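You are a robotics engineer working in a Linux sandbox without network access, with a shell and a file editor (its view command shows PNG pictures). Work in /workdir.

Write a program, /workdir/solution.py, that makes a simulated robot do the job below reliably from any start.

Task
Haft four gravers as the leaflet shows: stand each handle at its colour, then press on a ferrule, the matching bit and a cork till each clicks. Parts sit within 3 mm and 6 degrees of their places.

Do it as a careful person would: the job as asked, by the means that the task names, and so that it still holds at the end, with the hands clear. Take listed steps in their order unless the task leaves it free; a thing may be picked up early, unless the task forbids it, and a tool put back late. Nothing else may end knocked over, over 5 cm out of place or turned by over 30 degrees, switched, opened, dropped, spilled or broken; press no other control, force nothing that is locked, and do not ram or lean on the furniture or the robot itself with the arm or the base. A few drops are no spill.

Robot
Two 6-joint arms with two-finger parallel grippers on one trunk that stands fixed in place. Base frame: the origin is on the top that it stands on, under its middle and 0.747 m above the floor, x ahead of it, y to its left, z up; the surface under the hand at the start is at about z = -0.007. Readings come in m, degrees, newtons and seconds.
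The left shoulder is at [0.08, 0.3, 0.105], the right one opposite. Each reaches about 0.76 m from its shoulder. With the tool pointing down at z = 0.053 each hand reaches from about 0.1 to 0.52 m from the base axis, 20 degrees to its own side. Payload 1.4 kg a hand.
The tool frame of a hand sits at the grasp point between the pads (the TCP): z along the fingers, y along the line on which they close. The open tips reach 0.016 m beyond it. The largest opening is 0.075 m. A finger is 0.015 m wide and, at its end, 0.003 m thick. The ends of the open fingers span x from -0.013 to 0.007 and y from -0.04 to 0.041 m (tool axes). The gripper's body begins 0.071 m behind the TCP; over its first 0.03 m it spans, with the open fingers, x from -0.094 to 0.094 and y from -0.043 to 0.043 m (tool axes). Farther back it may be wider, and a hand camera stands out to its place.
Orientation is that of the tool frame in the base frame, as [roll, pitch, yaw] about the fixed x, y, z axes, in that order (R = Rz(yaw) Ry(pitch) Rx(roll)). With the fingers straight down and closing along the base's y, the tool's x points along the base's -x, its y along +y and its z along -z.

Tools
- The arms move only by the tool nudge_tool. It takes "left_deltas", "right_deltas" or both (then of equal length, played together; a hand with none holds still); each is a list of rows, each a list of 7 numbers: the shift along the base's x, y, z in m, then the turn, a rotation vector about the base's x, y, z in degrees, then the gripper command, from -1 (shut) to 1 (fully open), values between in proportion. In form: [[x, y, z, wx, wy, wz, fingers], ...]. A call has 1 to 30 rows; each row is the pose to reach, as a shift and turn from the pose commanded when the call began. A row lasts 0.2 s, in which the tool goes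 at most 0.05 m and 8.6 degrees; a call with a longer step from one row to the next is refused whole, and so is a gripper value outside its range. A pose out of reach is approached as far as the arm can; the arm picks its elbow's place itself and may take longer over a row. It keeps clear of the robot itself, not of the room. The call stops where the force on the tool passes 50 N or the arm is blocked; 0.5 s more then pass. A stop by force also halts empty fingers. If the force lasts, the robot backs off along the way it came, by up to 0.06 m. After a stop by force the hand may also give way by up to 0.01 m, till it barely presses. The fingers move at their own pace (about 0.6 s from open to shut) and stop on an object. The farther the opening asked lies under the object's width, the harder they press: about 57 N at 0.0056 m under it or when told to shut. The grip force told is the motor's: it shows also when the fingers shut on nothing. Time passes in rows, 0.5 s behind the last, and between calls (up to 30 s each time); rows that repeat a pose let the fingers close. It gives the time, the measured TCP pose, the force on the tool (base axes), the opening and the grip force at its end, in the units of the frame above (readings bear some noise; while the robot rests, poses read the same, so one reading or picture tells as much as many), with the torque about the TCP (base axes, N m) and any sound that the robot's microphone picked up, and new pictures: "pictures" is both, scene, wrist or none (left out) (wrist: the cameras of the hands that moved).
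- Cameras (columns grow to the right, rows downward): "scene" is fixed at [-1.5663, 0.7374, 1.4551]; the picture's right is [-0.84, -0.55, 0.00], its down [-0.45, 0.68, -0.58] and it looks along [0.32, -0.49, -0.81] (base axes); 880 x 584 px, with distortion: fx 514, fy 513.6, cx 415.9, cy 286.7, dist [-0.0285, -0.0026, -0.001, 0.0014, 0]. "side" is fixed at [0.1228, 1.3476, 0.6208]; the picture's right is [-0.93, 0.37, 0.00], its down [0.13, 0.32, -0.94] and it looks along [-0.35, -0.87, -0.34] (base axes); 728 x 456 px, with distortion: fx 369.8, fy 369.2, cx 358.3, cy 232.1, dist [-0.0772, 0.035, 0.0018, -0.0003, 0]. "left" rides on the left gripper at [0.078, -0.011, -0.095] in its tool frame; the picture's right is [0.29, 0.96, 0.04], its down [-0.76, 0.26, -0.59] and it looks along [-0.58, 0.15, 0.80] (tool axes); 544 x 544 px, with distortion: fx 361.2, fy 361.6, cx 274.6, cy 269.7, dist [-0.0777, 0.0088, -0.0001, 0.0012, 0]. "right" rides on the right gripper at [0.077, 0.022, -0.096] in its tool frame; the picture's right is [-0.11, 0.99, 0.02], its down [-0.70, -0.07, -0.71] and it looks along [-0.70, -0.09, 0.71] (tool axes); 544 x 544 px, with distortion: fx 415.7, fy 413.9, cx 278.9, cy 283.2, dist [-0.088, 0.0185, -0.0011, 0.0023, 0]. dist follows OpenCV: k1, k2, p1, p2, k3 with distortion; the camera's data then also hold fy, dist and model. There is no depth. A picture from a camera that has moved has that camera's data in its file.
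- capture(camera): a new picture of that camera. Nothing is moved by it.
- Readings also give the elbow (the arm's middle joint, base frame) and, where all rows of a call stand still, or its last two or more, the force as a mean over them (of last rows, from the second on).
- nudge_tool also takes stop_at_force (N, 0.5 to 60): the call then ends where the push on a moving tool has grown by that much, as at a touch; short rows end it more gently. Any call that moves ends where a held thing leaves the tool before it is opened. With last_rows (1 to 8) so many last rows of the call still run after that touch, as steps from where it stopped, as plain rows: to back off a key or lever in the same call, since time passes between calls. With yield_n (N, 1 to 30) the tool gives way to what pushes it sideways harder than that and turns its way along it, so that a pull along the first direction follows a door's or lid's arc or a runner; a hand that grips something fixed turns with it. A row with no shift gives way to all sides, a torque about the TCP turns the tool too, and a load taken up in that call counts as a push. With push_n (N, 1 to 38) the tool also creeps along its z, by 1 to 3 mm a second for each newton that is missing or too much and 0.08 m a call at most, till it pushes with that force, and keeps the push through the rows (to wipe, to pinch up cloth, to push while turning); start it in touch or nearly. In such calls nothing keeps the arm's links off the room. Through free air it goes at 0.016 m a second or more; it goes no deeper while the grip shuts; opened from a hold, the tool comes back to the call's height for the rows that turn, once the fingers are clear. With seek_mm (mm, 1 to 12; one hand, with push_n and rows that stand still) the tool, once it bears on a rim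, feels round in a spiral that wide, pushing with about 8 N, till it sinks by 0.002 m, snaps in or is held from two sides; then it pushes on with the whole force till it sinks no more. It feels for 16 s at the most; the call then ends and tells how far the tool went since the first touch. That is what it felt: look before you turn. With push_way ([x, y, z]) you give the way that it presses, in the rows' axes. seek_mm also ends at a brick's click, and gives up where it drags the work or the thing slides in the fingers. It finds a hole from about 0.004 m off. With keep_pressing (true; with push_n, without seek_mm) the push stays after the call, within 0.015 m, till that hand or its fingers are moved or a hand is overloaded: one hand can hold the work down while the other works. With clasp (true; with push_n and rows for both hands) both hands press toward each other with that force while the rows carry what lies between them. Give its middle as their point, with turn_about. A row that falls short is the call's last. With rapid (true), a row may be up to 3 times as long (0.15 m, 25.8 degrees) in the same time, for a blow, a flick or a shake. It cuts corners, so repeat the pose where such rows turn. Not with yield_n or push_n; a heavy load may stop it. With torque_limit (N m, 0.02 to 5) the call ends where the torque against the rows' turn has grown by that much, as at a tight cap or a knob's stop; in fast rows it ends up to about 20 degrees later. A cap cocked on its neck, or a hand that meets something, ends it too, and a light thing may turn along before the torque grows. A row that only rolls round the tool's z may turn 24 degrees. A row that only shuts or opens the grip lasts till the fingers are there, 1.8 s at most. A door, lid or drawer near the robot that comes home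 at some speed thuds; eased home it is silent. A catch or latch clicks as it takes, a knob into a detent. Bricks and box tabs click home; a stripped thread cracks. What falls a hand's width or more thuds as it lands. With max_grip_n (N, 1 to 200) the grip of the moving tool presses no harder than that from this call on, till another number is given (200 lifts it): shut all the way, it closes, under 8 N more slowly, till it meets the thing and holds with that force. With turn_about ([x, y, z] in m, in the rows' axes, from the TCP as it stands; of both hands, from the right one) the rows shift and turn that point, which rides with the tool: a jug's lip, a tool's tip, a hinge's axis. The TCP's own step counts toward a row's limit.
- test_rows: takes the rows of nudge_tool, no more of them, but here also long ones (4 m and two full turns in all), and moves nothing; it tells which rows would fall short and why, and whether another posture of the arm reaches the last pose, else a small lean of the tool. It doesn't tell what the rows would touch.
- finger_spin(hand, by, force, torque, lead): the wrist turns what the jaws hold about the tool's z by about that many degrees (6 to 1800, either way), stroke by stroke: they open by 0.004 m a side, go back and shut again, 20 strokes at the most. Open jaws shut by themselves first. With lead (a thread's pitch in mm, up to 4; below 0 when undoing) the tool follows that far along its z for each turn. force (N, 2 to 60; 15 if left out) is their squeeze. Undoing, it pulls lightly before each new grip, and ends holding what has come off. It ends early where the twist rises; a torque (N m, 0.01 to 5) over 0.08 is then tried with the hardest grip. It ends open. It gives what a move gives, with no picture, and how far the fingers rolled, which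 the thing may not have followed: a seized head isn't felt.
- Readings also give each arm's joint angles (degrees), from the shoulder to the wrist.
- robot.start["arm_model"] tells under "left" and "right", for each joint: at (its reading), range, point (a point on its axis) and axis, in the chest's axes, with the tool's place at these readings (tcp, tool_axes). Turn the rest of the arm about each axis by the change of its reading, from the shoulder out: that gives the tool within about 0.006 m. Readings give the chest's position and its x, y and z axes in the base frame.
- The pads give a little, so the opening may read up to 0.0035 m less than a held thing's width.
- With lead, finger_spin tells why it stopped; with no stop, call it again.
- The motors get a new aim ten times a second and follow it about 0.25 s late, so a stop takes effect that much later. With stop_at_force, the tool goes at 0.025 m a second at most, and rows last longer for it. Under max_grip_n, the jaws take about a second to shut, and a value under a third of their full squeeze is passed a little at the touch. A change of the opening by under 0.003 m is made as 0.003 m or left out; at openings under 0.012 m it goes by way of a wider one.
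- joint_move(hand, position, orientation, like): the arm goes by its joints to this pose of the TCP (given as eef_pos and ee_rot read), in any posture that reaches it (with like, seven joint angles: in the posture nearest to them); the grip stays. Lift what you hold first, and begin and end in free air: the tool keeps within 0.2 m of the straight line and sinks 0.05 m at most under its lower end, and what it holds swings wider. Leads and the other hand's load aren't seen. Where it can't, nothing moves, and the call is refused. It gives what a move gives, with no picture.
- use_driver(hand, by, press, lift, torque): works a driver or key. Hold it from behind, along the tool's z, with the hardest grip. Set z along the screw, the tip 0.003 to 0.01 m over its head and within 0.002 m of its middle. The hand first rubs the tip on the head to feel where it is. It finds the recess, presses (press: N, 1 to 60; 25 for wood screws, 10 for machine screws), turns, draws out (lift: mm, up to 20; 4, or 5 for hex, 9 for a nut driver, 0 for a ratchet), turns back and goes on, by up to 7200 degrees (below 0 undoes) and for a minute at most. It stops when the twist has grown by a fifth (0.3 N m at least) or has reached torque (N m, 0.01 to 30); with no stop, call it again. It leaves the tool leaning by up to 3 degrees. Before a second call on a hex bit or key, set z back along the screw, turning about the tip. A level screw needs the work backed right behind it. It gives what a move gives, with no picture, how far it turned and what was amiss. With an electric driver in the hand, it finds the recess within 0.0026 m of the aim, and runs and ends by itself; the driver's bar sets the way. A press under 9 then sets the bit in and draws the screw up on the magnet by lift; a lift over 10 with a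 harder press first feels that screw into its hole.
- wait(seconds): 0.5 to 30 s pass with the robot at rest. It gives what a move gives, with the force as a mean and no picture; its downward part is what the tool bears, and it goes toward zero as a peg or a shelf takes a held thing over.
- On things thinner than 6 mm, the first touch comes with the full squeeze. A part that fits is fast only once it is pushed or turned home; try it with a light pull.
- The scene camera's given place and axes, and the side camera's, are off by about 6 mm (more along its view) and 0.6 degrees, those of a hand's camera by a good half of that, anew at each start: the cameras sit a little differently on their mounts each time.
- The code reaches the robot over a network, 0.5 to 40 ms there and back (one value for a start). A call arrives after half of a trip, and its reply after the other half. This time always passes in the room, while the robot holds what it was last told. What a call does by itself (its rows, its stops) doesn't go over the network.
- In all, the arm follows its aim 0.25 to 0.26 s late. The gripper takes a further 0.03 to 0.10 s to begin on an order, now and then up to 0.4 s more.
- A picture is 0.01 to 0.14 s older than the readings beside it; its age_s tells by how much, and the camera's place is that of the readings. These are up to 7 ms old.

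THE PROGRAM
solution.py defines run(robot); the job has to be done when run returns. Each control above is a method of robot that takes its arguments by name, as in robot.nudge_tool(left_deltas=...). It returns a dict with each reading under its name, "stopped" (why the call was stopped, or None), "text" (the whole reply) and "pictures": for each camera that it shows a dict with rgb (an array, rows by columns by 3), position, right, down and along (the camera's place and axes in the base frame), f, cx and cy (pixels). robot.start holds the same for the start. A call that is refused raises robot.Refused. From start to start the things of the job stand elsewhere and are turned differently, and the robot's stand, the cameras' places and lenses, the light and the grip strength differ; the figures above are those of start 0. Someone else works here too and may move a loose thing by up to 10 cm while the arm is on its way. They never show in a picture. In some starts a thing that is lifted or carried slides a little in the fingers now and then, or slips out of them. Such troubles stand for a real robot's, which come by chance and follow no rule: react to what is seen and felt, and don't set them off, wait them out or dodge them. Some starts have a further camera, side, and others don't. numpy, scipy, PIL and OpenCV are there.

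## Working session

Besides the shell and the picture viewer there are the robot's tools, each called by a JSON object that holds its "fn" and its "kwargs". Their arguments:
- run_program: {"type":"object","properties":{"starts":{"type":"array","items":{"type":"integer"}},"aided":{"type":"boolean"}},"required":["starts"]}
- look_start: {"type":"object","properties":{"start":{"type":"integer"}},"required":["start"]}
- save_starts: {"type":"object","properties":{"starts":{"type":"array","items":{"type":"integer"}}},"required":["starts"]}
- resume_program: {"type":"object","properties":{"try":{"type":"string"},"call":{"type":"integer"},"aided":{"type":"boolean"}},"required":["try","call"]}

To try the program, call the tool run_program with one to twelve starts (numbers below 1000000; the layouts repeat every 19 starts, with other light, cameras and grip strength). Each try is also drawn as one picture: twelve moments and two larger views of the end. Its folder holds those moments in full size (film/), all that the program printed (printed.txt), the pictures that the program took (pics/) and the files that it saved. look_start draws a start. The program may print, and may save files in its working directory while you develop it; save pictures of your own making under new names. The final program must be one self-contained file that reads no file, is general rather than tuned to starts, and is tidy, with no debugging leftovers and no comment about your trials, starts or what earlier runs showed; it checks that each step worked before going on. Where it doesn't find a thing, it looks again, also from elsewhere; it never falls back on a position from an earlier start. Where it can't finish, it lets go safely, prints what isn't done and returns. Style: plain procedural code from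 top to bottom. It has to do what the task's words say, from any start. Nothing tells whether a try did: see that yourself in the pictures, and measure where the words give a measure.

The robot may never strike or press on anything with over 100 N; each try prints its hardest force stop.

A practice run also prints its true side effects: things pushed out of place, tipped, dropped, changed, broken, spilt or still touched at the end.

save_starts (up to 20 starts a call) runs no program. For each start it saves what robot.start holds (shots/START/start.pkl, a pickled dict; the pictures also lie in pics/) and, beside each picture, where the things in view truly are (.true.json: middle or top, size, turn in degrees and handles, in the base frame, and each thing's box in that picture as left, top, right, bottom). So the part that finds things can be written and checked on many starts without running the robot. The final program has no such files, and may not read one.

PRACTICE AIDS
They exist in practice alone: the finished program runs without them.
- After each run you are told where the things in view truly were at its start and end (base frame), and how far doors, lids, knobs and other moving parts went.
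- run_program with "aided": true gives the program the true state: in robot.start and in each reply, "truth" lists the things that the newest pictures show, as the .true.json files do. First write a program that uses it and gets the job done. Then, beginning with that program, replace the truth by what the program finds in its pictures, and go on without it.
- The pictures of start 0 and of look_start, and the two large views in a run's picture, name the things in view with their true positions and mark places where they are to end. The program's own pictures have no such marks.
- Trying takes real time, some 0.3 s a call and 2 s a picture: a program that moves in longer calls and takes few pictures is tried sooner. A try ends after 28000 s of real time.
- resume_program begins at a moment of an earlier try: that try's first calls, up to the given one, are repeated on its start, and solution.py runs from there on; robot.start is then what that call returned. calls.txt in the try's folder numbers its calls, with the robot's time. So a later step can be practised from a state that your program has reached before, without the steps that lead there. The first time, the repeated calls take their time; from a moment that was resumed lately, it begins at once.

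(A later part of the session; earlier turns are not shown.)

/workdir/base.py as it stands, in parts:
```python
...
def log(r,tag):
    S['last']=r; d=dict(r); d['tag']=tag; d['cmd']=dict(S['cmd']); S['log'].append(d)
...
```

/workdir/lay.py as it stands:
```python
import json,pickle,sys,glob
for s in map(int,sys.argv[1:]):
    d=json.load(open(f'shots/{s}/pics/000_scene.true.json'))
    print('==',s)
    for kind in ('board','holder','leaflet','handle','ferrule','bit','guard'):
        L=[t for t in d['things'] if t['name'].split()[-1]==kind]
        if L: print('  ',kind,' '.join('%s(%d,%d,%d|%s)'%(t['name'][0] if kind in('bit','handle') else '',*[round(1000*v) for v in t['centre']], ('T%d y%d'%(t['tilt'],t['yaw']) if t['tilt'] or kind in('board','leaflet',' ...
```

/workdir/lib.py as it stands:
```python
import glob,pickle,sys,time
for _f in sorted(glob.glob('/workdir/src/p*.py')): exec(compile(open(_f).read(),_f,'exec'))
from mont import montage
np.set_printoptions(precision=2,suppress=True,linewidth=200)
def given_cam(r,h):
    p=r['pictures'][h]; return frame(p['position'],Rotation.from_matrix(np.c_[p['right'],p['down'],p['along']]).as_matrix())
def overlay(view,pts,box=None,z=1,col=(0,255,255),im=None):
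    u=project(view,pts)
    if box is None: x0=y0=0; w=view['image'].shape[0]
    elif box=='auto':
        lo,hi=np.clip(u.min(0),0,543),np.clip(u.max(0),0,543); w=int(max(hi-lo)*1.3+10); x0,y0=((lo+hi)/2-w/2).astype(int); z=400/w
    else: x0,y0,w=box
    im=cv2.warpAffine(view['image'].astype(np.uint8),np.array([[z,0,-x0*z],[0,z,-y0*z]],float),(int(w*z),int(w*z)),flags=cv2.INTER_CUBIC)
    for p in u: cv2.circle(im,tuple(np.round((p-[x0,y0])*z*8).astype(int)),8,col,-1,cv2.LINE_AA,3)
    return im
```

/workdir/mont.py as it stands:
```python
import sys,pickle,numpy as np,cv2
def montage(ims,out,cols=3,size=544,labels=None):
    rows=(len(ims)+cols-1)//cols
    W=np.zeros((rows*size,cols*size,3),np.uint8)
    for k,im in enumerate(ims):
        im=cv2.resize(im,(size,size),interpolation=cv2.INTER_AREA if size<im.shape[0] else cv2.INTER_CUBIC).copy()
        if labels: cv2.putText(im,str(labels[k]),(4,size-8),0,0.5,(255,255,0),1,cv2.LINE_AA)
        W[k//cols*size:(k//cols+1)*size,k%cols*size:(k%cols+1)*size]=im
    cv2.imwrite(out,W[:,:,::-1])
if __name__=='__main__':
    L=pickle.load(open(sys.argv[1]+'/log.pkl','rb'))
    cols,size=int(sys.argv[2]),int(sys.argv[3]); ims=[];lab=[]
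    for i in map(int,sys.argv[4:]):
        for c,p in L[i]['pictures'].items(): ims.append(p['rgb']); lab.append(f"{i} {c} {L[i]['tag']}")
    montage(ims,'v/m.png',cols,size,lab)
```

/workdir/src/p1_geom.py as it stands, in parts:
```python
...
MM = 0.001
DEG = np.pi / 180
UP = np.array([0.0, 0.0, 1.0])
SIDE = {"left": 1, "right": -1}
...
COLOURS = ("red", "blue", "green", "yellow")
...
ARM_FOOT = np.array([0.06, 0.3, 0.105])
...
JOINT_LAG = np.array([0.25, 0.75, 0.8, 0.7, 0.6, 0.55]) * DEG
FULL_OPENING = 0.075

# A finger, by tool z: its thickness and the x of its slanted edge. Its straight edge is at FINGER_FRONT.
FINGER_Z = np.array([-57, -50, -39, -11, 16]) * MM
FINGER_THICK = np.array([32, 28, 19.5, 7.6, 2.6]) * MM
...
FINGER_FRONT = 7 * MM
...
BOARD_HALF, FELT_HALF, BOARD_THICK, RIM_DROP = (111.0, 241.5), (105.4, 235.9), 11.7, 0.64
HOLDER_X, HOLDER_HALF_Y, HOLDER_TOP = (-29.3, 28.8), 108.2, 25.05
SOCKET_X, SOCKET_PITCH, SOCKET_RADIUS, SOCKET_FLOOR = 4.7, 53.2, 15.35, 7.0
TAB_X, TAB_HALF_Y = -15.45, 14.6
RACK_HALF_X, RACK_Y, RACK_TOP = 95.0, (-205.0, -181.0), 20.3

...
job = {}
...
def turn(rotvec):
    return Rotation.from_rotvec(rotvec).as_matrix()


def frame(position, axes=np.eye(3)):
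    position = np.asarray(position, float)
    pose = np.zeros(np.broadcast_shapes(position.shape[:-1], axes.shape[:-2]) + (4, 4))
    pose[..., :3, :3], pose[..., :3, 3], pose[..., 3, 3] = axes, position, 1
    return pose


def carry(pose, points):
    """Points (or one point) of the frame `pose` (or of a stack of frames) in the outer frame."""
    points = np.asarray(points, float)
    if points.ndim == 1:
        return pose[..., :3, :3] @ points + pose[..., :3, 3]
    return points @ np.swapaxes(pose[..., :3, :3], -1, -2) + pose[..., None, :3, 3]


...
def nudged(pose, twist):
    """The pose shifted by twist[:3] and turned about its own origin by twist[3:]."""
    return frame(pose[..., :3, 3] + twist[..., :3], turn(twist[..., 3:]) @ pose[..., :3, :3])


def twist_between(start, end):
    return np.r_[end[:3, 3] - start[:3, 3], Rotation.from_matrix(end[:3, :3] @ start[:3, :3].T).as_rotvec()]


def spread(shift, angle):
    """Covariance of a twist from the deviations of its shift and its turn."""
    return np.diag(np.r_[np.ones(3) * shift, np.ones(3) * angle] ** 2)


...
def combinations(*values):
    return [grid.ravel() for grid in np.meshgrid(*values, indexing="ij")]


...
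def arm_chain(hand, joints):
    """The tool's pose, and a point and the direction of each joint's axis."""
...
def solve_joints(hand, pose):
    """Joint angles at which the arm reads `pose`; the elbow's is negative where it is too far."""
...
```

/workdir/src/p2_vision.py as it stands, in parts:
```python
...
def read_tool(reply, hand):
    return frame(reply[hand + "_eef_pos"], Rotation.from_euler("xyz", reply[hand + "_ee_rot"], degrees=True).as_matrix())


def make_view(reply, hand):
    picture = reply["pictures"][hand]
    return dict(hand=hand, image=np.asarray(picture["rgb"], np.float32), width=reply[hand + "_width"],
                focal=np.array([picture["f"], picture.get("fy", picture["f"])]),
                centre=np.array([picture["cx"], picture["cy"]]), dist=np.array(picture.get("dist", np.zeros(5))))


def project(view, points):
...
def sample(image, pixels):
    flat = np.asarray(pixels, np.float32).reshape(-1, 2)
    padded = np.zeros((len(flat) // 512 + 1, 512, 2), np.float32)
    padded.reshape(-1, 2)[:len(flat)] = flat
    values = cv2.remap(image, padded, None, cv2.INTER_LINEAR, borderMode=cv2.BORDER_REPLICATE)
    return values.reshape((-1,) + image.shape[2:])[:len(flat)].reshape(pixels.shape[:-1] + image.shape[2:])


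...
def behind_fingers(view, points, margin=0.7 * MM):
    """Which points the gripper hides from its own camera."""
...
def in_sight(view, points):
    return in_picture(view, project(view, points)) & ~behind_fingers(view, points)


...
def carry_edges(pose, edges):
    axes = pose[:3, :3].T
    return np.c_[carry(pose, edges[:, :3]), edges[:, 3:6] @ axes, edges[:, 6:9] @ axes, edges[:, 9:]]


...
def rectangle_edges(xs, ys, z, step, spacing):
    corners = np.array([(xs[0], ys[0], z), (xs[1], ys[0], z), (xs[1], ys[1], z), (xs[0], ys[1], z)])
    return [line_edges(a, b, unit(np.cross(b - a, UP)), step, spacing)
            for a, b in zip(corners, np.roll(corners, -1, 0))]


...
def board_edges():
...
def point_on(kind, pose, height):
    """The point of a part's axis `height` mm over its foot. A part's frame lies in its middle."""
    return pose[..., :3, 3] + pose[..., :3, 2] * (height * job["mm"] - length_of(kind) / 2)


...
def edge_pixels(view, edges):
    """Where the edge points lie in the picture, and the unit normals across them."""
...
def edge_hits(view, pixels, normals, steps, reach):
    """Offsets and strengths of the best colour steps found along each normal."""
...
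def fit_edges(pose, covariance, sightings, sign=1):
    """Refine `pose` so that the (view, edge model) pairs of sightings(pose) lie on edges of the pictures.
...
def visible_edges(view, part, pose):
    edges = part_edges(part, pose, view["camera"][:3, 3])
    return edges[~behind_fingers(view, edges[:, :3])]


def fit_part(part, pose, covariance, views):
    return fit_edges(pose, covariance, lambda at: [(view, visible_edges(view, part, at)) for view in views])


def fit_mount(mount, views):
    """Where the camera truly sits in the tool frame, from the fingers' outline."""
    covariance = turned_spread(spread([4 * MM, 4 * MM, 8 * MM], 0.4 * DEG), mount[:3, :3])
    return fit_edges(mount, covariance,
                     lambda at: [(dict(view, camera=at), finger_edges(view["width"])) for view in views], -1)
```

```bash
cd /workdir && cat > src/p3_model.py <<'E'


# ---------------------------------------------------------------- where the hands truly are
# An arm's errors have a row each for the twist of its foot, the twist of its tool, and the joints'
# offsets, sag, play under gravity and play against the last motion. job["doubt"] is the covariance
# of the board's twist, the size factor and both arms' errors.

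def twist_frame(twist, pivot):
    axes = turn(twist[..., 3:])
    return frame(twist[..., :3] + pivot - axes @ pivot, axes)


def joint_errors(hand, joints, way, errors):
    pose, points, directions = arm_chain(hand, joints)
    places = np.concatenate([points[..., 2:5, :], carry(pose, [-0.03, 0, -0.1])[..., None, :]], -2)
    masses = np.triu(np.ones((6, 4)), -2) * ARM_MASSES
    levers = masses @ places - masses.sum(1)[:, None] * points
    torques = (np.cross(levers, -9.8 * UP) * directions).sum(-1)
    return errors[..., 2, :] + errors[..., 3, :] * torques + errors[..., 4, :] * np.tanh(torques / 0.05) + errors[..., 5, :] * way


def true_tool(hand, joints, way=0, errors=None):
    errors = job[hand]["errors"] if errors is None else errors
    pose = arm_chain(hand, joints + joint_errors(hand, joints, way, errors))[0]
    return twist_frame(errors[..., 0, :], ARM_FOOT * [1, SIDE[hand], 1]) @ pose @ twist_frame(errors[..., 1, :], -0.1 * UP)


def joints_for(hand, pose):
    """The joint readings at which the tool truly is at `pose`."""
    errors = job[hand]["errors"]
    bare = (np.linalg.inv(twist_frame(errors[0], ARM_FOOT * [1, SIDE[hand], 1])) @ pose
            @ np.linalg.inv(twist_frame(errors[1], -0.1 * UP)))
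    bent = solve_joints(hand, bare)
    return bent - joint_errors(hand, bent - errors[2], 0, errors)


def forget_errors():
    deviations = np.r_[0.02, 0.02, 0.007, 0.002, 0.002, 0.06, 0.025, np.ravel(ERROR_SPREAD), np.ravel(ERROR_SPREAD)]
    job["doubt"] = np.diag(deviations ** 2)


def expected_camera(view):
    """The camera's pose by the arm's readings, and how it depends on all that is in doubt."""
    hand = view["hand"]
    errors = job[hand]["errors"]
    trials = errors + 1e-5 * np.eye(errors.size + 1, errors.size, -1).reshape((-1,) + errors.shape)
    cameras = true_tool(hand, view["joints"], view["way"], trials) @ job[hand]["mount"]
    turns = Rotation.from_matrix(cameras[1:, :3, :3] @ cameras[0, :3, :3].T).as_rotvec()
    by_arm = np.c_[cameras[1:, :3, 3] - cameras[0, :3, 3], turns].T / 1e-5
    lever = cameras[0, :3, 3] - job["board"][:3, 3]
    by_board = -np.eye(6, 7)
    by_board[:3, 3:] = np.c_[np.cross(lever, np.eye(3)).T, -lever]
    return cameras[0], np.c_[by_board, by_arm * (hand == "left"), by_arm * (hand == "right")]


def locate(view, least=60, learn=True):
    """Set the view's camera by the board's edges where they show, and correct the arm's errors by it."""
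    camera, slopes = expected_camera(view)
    edges = board_edges()

    def sightings(at):
        moved = dict(view, camera=at)
        return [(moved, edges[~behind_fingers(moved, edges[:, :3])])]

    view["camera"], view["located"] = camera, False
    for shift, angle, needed in ((0.4 * MM, 0.1 * DEG, least), (3 * MM, 1.0 * DEG, max(least, 120))):
        covariance = slopes @ job["doubt"] @ slopes.T + spread(shift, angle)
        fit = fit_edges(camera, covariance, sightings, -1)
        if fit["found"] >= needed and fit["share"] > 0.55:
            view["camera"], view["located"] = fit["pose"], True
            break
    if view["located"] and learn:
        gain = job["doubt"] @ slopes.T @ np.linalg.inv(covariance)
        change = gain @ twist_between(camera, fit["pose"])
        job["doubt"] -= gain @ (covariance - fit["covariance"]) @ gain.T
        job["board"] = nudged(job["board"], change[:6])
        job["mm"] *= 1 + change[6]
        for hand, part in zip(SIDE, np.split(change[7:], 2)):
            job[hand]["errors"] += part.reshape(6, 6)
    return view["located"]


def felt_mask(view):
    red, green, blue = np.moveaxis(cv2.blur(view["image"], (5, 5)) + 4, 2, 0)
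    return ((green > 1.3 * red) & (green > 0.95 * blue)).astype(np.float32)


def guess_board(views):
    """The board's rough pose: the rectangle that covers most of the green seen on the table."""
    cell = 6 * MM
    xs, ys = np.arange(0, 0.7, cell), np.arange(-0.55, 0.55, cell)
    ground = np.stack(np.meshgrid(xs, ys, [0.005], indexing="ij"), -1)[:, :, 0]
    votes, looks = np.zeros((2,) + ground.shape[:2], np.float32)
    for view in views:
        seen = in_sight(view, ground)
        votes += seen * (sample(felt_mask(view), project(view, ground)) - 0.3)
        looks += seen
    best = (-np.inf, None)
    patch = (np.stack(np.mgrid[-45:46, -45:46, :1], -1)[:, :, 0]) * cell
    for yaw in np.arange(-45, 46, 2) * DEG:
        kernel = (np.abs(patch @ turn(yaw * UP))[..., :2] < np.array(FELT_HALF) * MM).all(-1)
        score = cv2.filter2D(votes / (looks + 0.5), -1, kernel.astype(np.float32), borderType=cv2.BORDER_CONSTANT)
        if score.max() > best[0]:
            best = (score.max(), frame(ground.reshape(-1, 3)[score.argmax()], turn(yaw * UP)))
    return best[1]


def calibrate(views):
    """Find the board, the parts' size and both arms' errors from the survey's views."""
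    for view in views:
        view["camera"] = true_tool(view["hand"], view["joints"]) @ job[view["hand"]]["mount"]
    job["board"] = guess_board(views)
    for _ in range(2):
        forget_errors()
        waiting = sorted(views, key=lambda view: -in_sight(view, board_edges()[:, :3]).sum())
        for least in (250, 150, 60):
            waiting = [view for view in waiting if not locate(view, least)]
    doubt = job["doubt"]
    doubt -= doubt[:, :7] @ np.linalg.solve(doubt[:7, :7], doubt[:7])
    for view in views:
        locate(view, learn=False)
    return all(sum(view["located"] for view in views if view["hand"] == hand) >= 3 for hand in SIDE)
E
python - <<'E'
s=open('/workdir/src/p1_geom.py').read()
s=s.replace('FULL_OPENING = 0.075\n','''ARM_MASSES = np.array([0.95, 0.45, 0.75, 0.6])
ERROR_SPREAD = np.array([[2, 2, 2, 4, 4, 4], [4, 4, 4, 20, 20, 20], [15, 15, 15, 35, 35, 35],
                         [4, 4, 4, 10, 10, 10], [0.1, 2, 2, 3, 3, 3], [3, 1, 1, 1, 2, 2]]) / 1000
FULL_OPENING = 0.075
''')
open('/workdir/src/p1_geom.py','w').write(s)
s=open('/workdir/lib.py').read()
s+='''
import json
def truth_of(start):
    T=[]
    for f in sorted(glob.glob(f'/workdir/shots/{start}/pics/*.true.json')):
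        for t in json.load(open(f))['things']:
            if not any(t['name']==u['name'] and t['centre']==u['centre'] for u in T): T.append(t)
    return T
def load_old(run,last=99):
    L=pickle.load(open(f'/workdir/runs/{run}/log.pkl','rb'))
    job.clear(); job.update(mm=MM,sockets=list(COLOURS),stacks=[[],[],[],[]],parts=[])
    V=[]
    for i,r in enumerate(L[:last]):
        if i==0 or not r['pictures']: continue
        h=list(r['pictures'])[0]; v=make_view(r,h); v['i']=i
        v['joints']=solve_joints(h,read_tool(r,h)); v['way']=np.clip((v['joints']-solve_joints(h,read_tool(L[i-1],h)))/(.3*DEG),-1,1); V.append(v)
    for h in SIDE:
        m0=np.linalg.inv(read_tool(L[0],h))@given_cam(L[0],h); job[h]=dict(mount=fit_mount(m0,[make_view(L[0],h)]+[v for v in V if v['hand']==h][:8])['pose'],errors=np.zeros((6,6)))
    return L,V
'''
open('/workdir/lib.py','w').write(s)
E
cat > t2.py <<'E'
from lib import *
for st in (0,1,4,10,13):
    L,V=load_old(f'004_start{st}')
    t=time.process_time(); ok=calibrate(V); t=time.process_time()-t
    b=[(x['name'],x['centre'],x['size'],x['yaw']+90) for x in truth_of(st)+[u for r in L for u in r.get('truth',[])] if 'board' in x['name']][:1]
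    print(st,ok,'%.1fs'%t,job['board'][:3,3]*1000,Rotation.from_matrix(job['board'][:3,:3]).as_rotvec()/DEG,job['mm']*483000,b,[int(v['located']) for v in V])
    R=np.array([twist_between(expected_camera(v)[0],v['camera']) for v in V]); print('  res',R.std(0)*np.r_[[1000]*3,[57.3]*3])
    for h in SIDE: print('  ',(job[h]['errors']*1000).round(0).astype(int).tolist())
E
python t2.py
```

```text
0 True 2.4s [343.97  -5.66   3.88] [0.01 0.22 8.65] 482.2827880114511 [('graver parts board', [0.344, -0.007, 0.009], [0.483, 0.222, 0.032], 9.0)] [1, 1, 1, 1, 1, 1, 1, 1, 1, 1, 1, 1, 1, 1, 1, 1]
  res [0.08 0.06 0.1  0.02 0.02 0.02]
   [[0, 2, 0, 3, -4, 1], [-1, 0, -1, 1, -3, 3], [-7, -4, 0, -1, -22, -11], [0, 1, 2, 3, 3, 0], [0, 0, 0, 1, 1, 1], [-2, 0, 0, -1, -1, -1]]
   [[0, -2, 0, -3, -11, 0], [0, 1, -2, -1, -3, 12], [0, -1, 5, -12, -7, 42], [0, 1, 2, 3, 2, 0], [0, 0, 0, 1, 1, 0], [-3, -1, 0, -1, -2, -1]]
1 True 2.4s [307.82 -32.46   5.63] [ 0.04  0.27 14.41] 473.5516439630672 [('graver parts board', [0.312, -0.039, 0.012], [0.473, 0.218, 0.031], 13.0)] [0, 1, 1, 1, 1, 0, 1, 1, 1, 1, 1, 1, 1, 1, 1, 1]
  res [0.11 0.12 0.08 0.02 0.02 0.03]
   [[2, 2, 0, 3, -6, 3], [-1, 0, 0, 2, -6, 3], [-36, 3, 13, 51, -17, -11], [0, 1, 2, -7, 1, 1], [0, 0, 0, 3, 1, 1], [-3, -1, -1, -2, -1, -1]]
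   [[-2, -2, 0, -3, -13, 2], [0, 0, -1, 0, -3, 5], [22, 3, 5, -33, -10, 13], [0, 1, 2, 3, 3, 1], [0, 0, 0, 1, 1, 1], [-2, -1, 0, -1, -1, -1]]
4 True 2.4s [299.49  55.97   5.43] [  0.04   0.26 -12.35] 468.60925379170044 [] [1, 1, 1, 1, 1, 1, 1, 1, 1, 1, 1, 1, 1, 0, 1, 1]
  res [0.11 0.07 0.09 0.03 0.04 0.03]
   [[-1, 0, 1, 0, -6, -1], [0, 0, -2, 1, -2, 6], [20, -1, -2, -72, 0, -18], [0, 1, 0, -1, 3, 1], [0, 0, 0, 1, 0, 1], [-3, 0, 0, -1, -3, -2]]
   [[1, 0, -1, -7, -12, -1], [0, 1, -3, 1, -6, 9], [-15, 2, 6, -21, 14, 29], [0, 1, 0, 2, 2, -1], [0, 0, 0, 0, 0, -1], [-3, 0, -1, -1, -2, -1]]
10 False 3.4s [ 144. -232.    5.] [  0.   0. -45.] 483.0 [] [0, 0, 0, 0, 0, 0, 0, 0, 0, 0, 0, 0, 0, 0, 0, 0]
  res [0. 0. 0. 0. 0. 0.]
   [[0, 0, 0, 0, 0, 0], [0, 0, 0, 0, 0, 0], [0, 0, 0, 0, 0, 0], [0, 0, 0, 0, 0, 0], [0, 0, 0, 0, 0, 0], [0, 0, 0, 0, 0, 0]]
   [[0, 0, 0, 0, 0, 0], [0, 0, 0, 0, 0, 0], [0, 0, 0, 0, 0, 0], [0, 0, 0, 0, 0, 0], [0, 0, 0, 0, 0, 0], [0, 0, 0, 0, 0, 0]]
13 True 2.4s [ 289.12 -112.14    8.56] [ 0.03  0.33 -8.78] 464.88542712635217 [('graver parts board', [0.288, -0.109, 0.015], [0.466, 0.214, 0.031], -7.0)] [0, 1, 1, 1, 1, 0, 1, 1, 1, 1, 1, 1, 1, 1, 1, 1]
  res [0.1  0.12 0.08 0.04 0.03 0.04]
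   [[-1, 2, -1, 3, -12, -1], [-1, 1, -2, 1, -5, 16], [13, 1, 7, -61, -36, -56], [0, 1, 1, -2, 0, 1], [0, 0, 0, 1, -1, 1], [-3, 0, 0, 0, -3, -1]]
   [[2, -2, 0, -6, -11, -2], [0, 0, -1, 1, -4, 4], [-34, 5, 6, 4, -51, 10], [0, 1, 2, 0, 2, 1], [0, 0, 0, 2, 1, 1], [-2, -1, 0, -1, -1, -1]]
```

```bash
cd /workdir && python mont.py runs/004_start10 4 330 4 5 7 9 13 14 16 19 && python - <<'E'
import pickle,numpy as np,cv2
from mont import montage
ims=[];lab=[]
for s in range(19):
    r=pickle.load(open(f'shots/{s}/start.pkl','rb'))
    for h in('left','right'): ims.append(r['pictures'][h]['rgb']); lab.append(f'{s}{h[0]}')
montage(ims,'v/m2.png',10,150,lab)
E
```

```text
(no output)
```

View /workdir/v/m.png

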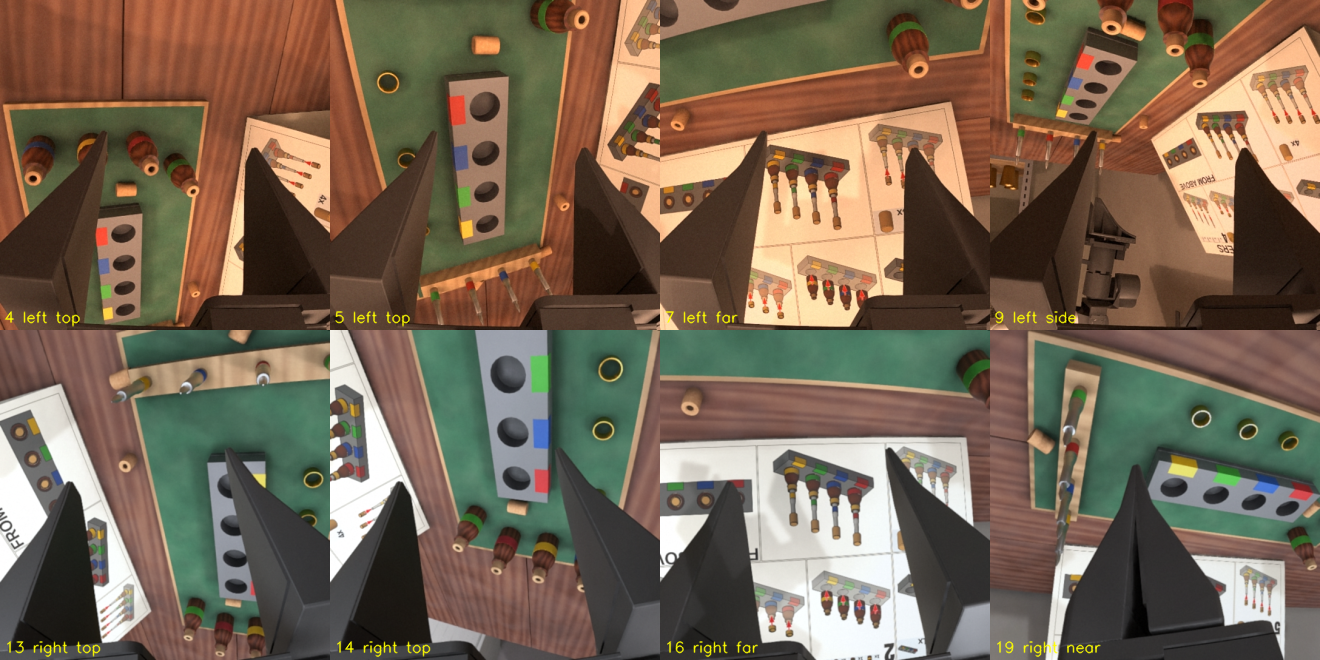

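View /workdir/v/m2.png

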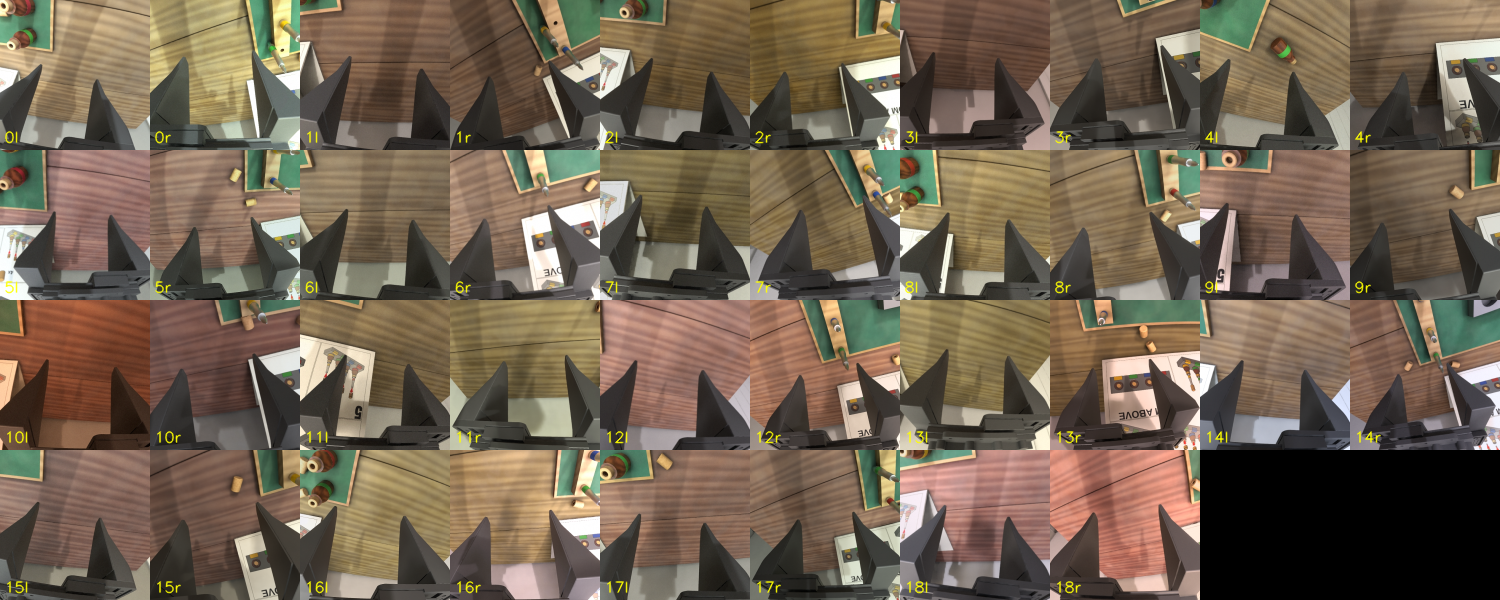

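```bash
cd /workdir && python - <<'E'
s=open('src/p3_model.py').read()
s=s.replace('0.02, 0.02, 0.007, 0.002, 0.002, 0.06, 0.025','0.02, 0.02, 0.007, 1e-5, 1e-5, 0.06, 0.025')
s=s.replace('''def felt_mask(view):''','''def colours_at(view, points):
    return sample(view["image"], project(view, points[in_sight(view, points)]))


def rebalance(hand, views, gain):
    job[hand]["gain"] *= gain
    for view in views:
        view["image"] *= gain


def balance_on_fingers(hand, views):
    """Take the camera's colour cast out: the fingers are grey."""
    z, side = combinations(np.linspace(-35, -5, 40) * MM, [1, -1])
    colours = []
    for view in views:
        y = side * (view["width"] + np.interp(z, FINGER_Z, FINGER_THICK)) / 2
        colours.append(sample(view["image"], project(dict(view, camera=job[hand]["mount"]), np.c_[0 * z + FINGER_FRONT, y, z])))
    grey = np.vstack(colours).mean(0)
    rebalance(hand, views, grey.mean() / grey)


def balance_on_holder(hand, views):
    """Bring both cameras to the same colours and brightness: the holder's top is grey."""
    x, y = combinations(np.linspace(-25, 25, 20), SOCKET_PITCH * np.arange(-1, 2))
    points = carry(job["board"], np.c_[x, y, 0 * x + HOLDER_TOP] * job["mm"])
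    rebalance(hand, views, HOLDER_GREY / np.median(np.vstack([colours_at(view, points) for view in views]), 0))


def felt_mask(view):''')
s=s.replace('''    for view in views:
        view["camera"] = true_tool(view["hand"], view["joints"]) @ job[view["hand"]]["mount"]
''','''    own = {hand: [view for view in views if view["hand"] == hand] for hand in SIDE}
    for hand in SIDE:
        job[hand]["mount"] = fit_mount(job[hand]["mount"], own[hand])["pose"]
        balance_on_fingers(hand, own[hand])
    for view in views:
        view["camera"] = true_tool(view["hand"], view["joints"]) @ job[view["hand"]]["mount"]
''')
s=s.replace('''    return all(sum(view["located"] for view in views if view["hand"] == hand) >= 3 for hand in SIDE)
''','''    if any(sum(view["located"] for view in own[hand]) < 3 for hand in SIDE):
        return False
    for hand in SIDE:
        balance_on_holder(hand, own[hand])
    return True
''')
open('src/p3_model.py','w').write(s)
s=open('src/p1_geom.py').read()
s=s.replace('[[2, 2, 2, 4, 4, 4],','[[2, 2, 2, 7, 12, 4],')
s=s.replace('TAB_X, TAB_HALF_Y','HOLDER_GREY = np.array([130.0, 133.0, 138.0])\nTAB_X, TAB_HALF_Y')
open('src/p1_geom.py','w').write(s)
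s=open('lib.py').read()
s=s.replace("job[h]=dict(mount=fit_mount(m0,[make_view(L[0],h)]+[v for v in V if v['hand']==h][:8])['pose'],errors=np.zeros((6,6)))","job[h]=dict(mount=m0,errors=np.zeros((6,6)),gain=np.ones(3))")
open('lib.py','w').write(s)
E
sed -i "s/    for h in SIDE: print('  ',(job\[h\]\['errors'\]\*1000).round(0).astype(int).tolist())/    for h in SIDE: print('  ',job[h]['gain'],np.median(np.vstack([colours_at(v,carry(job['board'],np.c_[np.linspace(-.1,.1,30),np.ones(30)*.13,np.zeros(30)])) for v in V if v['hand']==h]),0))/" t2.py && python t2.py
```

```text
0 True 2.8s [344.39  -5.58   4.49] [-0.    0.    8.66] 482.29810184640496 [('graver parts board', [0.344, -0.007, 0.009], [0.483, 0.222, 0.032], 9.0)] [1, 1, 1, 1, 1, 1, 1, 1, 1, 1, 1, 1, 1, 1, 1, 1]
  res [0.08 0.05 0.1  0.02 0.02 0.02]
   [0.71 0.72 0.78] [ 65.57 103.94  87.01]
   [0.67 0.63 0.72] [ 65.23 104.39  90.39]
1 True 2.7s [308.19 -32.36   6.19] [ 0.    0.   14.44] 473.57751249280767 [('graver parts board', [0.312, -0.039, 0.012], [0.473, 0.218, 0.031], 13.0)] [0, 1, 1, 1, 1, 0, 1, 1, 1, 1, 1, 1, 1, 1, 1, 1]
  res [0.11 0.11 0.06 0.02 0.02 0.03]
   [0.78 0.83 0.89] [68.9  99.49 81.47]
   [0.77 0.8  0.89] [62.82 92.78 73.85]
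4 True 2.7s [299.87  55.75   5.57] [  0.     0.   -12.37] 468.52772335459616 [] [1, 1, 1, 1, 1, 1, 1, 1, 0, 1, 1, 1, 1, 0, 1, 1]
  res [0.1  0.08 0.07 0.03 0.03 0.03]
   [0.82 0.81 0.91] [58.06 87.47 71.4 ]
   [0.94 0.96 1.02] [ 68.39 105.22  83.3 ]
10 True 2.7s [304.21 -41.77   7.21] [ 0.    0.   -1.84] 479.80037865088644 [] [1, 1, 1, 1, 1, 0, 1, 1, 1, 1, 1, 1, 1, 1, 1, 1]
  res [0.08 0.09 0.08 0.03 0.01 0.03]
   [0.78 1.04 1.33] [ 77.94 108.53  89.81]
   [0.88 0.87 0.86] [ 69.03 106.66  85.5 ]
13 True 2.7s [ 289.8  -111.96    9.05] [ 0.    0.   -8.71] 464.8914637583628 [('graver parts board', [0.288, -0.109, 0.015], [0.466, 0.214, 0.031], -7.0)] [0, 1, 1, 1, 1, 0, 1, 1, 1, 1, 1, 1, 1, 1, 1, 1]
  res [0.08 0.11 0.07 0.03 0.03 0.04]
   [0.72 0.74 0.83] [65.66 90.53 76.9 ]
   [0.72 0.84 0.86] [56.77 88.46 72.46]
```

```bash
cd /workdir && sed -i 's/green > 1.3 \* red/green > 1.16 * red/' src/p3_model.py && cat > t3.py <<'E'
from lib import *
def rack(p):
    E=np.vstack(rectangle_edges(p[:2],p[2:4],p[4],(-2,0,0),4)); E[:,:3]*=job['mm']; return carry_edges(job['board'],E)
for st in (0,1,4,10,13):
    L,V=load_old(f'004_start{st}'); calibrate(V)
    p=np.array([-95,95,-205,-181,20.3])
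    for reach in (10,6,3,3):
        J=[];R=[]
        for v in V:
            if v['hand']=='left' or not v['located']: continue
            E=rack(p); k=in_sight(v,E[:,:3])
            if k.sum()<5: continue
            u,n=edge_pixels(v,E[k]); off,s=edge_hits(v,u,n,E[k,9:],reach); r=off[:,0]; w=(s[:,0]>0)/(1+(r/reach*3)**2)
            J.append(np.stack([((project(v,rack(p+d*.001)[k,:3])-u)*n).sum(1)/.001 for d in np.eye(5)],1)*w[:,None]); R.append(r*w)
        p=p+np.linalg.lstsq(np.vstack(J),np.concatenate(R))[0]
    print(st,p)
E
python t3.py
```

```text
Traceback (most recent call last):
  File "/workdir/t3.py", line 14, in <module>
    J.append(np.stack([((project(v,rack(p+d*.001)[k,:3])-u)*n).sum(1)/.001 for d in np.eye(5)],1)*w[:,None]); R.append(r*w)
                                   ~~~~~~~~~~~~~~^^^^^^
IndexError: boolean index did not match indexed array along axis 0; size of axis is 106 but size of corresponding boolean axis is 108
```

```bash
cd /workdir && sed -i 's/p=np.array(\[-95,95,/p=np.array([-95.3,95.2,/' t3.py && python t3.py
```

```text
0 [ -97.04   96.63 -207.   -179.82   20.39]
1 [ -96.92   96.85 -207.08 -179.71   20.33]
4 [ -96.92   96.6  -206.94 -179.78   20.15]
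10 [ -96.86   96.67 -207.01 -179.7    20.33]
13 [ -96.87   96.77 -207.   -179.76   20.11]
```

```bash
cd /workdir && sed -i 's/= 95.0, (-205.0, -181.0), 20.3/= 96.7, (-206.9, -179.85), 20.25/' src/p1_geom.py && cat >> lib.py <<'E'
def truth_parts(T):
    P=[]
    for t in T:
        kind={'handle':'handle','ferrule':'ferrule','bit':'bit','guard':'cork'}.get(t['name'].split()[-1])
        if not kind: continue
        P.append(dict(kind=kind,colour=t['name'].split()[0] if kind in('handle','bit') else None,pose=frame(t['centre']),tilt=t['tilt'],yaw=t['yaw']))
    return P
E
cat > t4.py <<'E'
from lib import *
L,V1=load_old('003_start0',22)
L,V=load_old('004_start0'); calibrate(V)
for v in V1: v['image']*=job[v['hand']]['gain']; locate(v)
print([(v['i'],v['located']) for v in V1])
P=truth_parts(truth_of(0)); ims=[];lab=[]
for p in P:
    if p['tilt']: continue
    vs=[v for v in V+V1 if v['located'] and in_sight(v,p['pose'][None,:3,3])[0]]
    vs=sorted(vs,key=lambda v:np.linalg.norm(v['camera'][:3,3]-p['pose'][:3,3]))[:5]
    f=fit_part(p,p['pose'],spread(2*MM,.5*DEG),vs); print(p['kind'],p['colour'],(f['pose']-p['pose'])[:3,3]*1000,f['pose'][:2,2]/DEG,f['found'],f['sought'],'foot',carry(np.linalg.inv(job['board']),point_on(p['kind'],f['pose'],0))/job['mm']); p['pose']=f['pose']
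    v=vs[0]; d=np.linalg.norm(v['camera'][:3,3]-p['pose'][:3,3])
    if d<.2: ims.append(overlay(v,visible_edges(v,p,p['pose'])[:,:3],'auto')); lab.append('%d %.2f'%(v['i'],d))
pickle.dump((dict(job),V+V1,P),open('d0.pkl','wb'))
montage(ims[:8],'v/m.png',4,400,lab)
E
python t4.py
```

```text
[(1, True), (2, False), (3, False), (4, True), (5, True), (6, True), (7, True), (8, True), (9, True), (10, True), (11, True), (12, True), (13, True), (14, True), (15, True), (16, True), (17, True), (18, True), (19, True), (20, True), (21, True)]
handle red [-0.55  1.2   0.64] [-0.17  0.35] 861 1213 foot [ 26.44 193.06   0.32]
handle blue [-0.38  1.37  0.33] [-0.18 -0.06] 629 767 foot [-150.29  248.73  -11.01]
handle green [-0.06  1.39  1.01] [-0.29  0.22] 966 1180 foot [ 79.72 193.31   0.69]
handle yellow [-0.01  1.38  0.68] [-0.31 -0.01] 962 1252 foot [-26.57 193.41   0.36]
ferrule None [0.06 1.41 0.25] [-0.24  0.08] 418 481 foot [-84.57 132.36   0.14]
bit red [ 0.1   1.34 -0.23] [0.23 0.29] 658 901 foot [ -27.01 -193.77    2.82]
ferrule None [0.02 1.08 0.24] [-0.13  0.01] 381 415 foot [-77.42  26.6    0.13]
bit blue [0.51 0.62 0.07] [0.17 0.2 ] 566 700 foot [ -80.52 -215.66    0.11]
cork None [-0.65  0.95 -0.32] [-0.29 -0.02] 265 353 foot [81.99 26.53 -0.52]
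ferrule None [0.07 1.55 0.19] [-0.13 -0.01] 448 477 foot [-77.36 -26.61   0.08]
bit green [ 0.46  1.04 -0.55] [ 0.02 -0.1 ] 734 971 foot [  66.82 -213.1    -0.51]
bit yellow [ 0.63  1.51 -0.64] [0.02 0.08] 676 879 foot [  26.43 -193.45    2.42]
```

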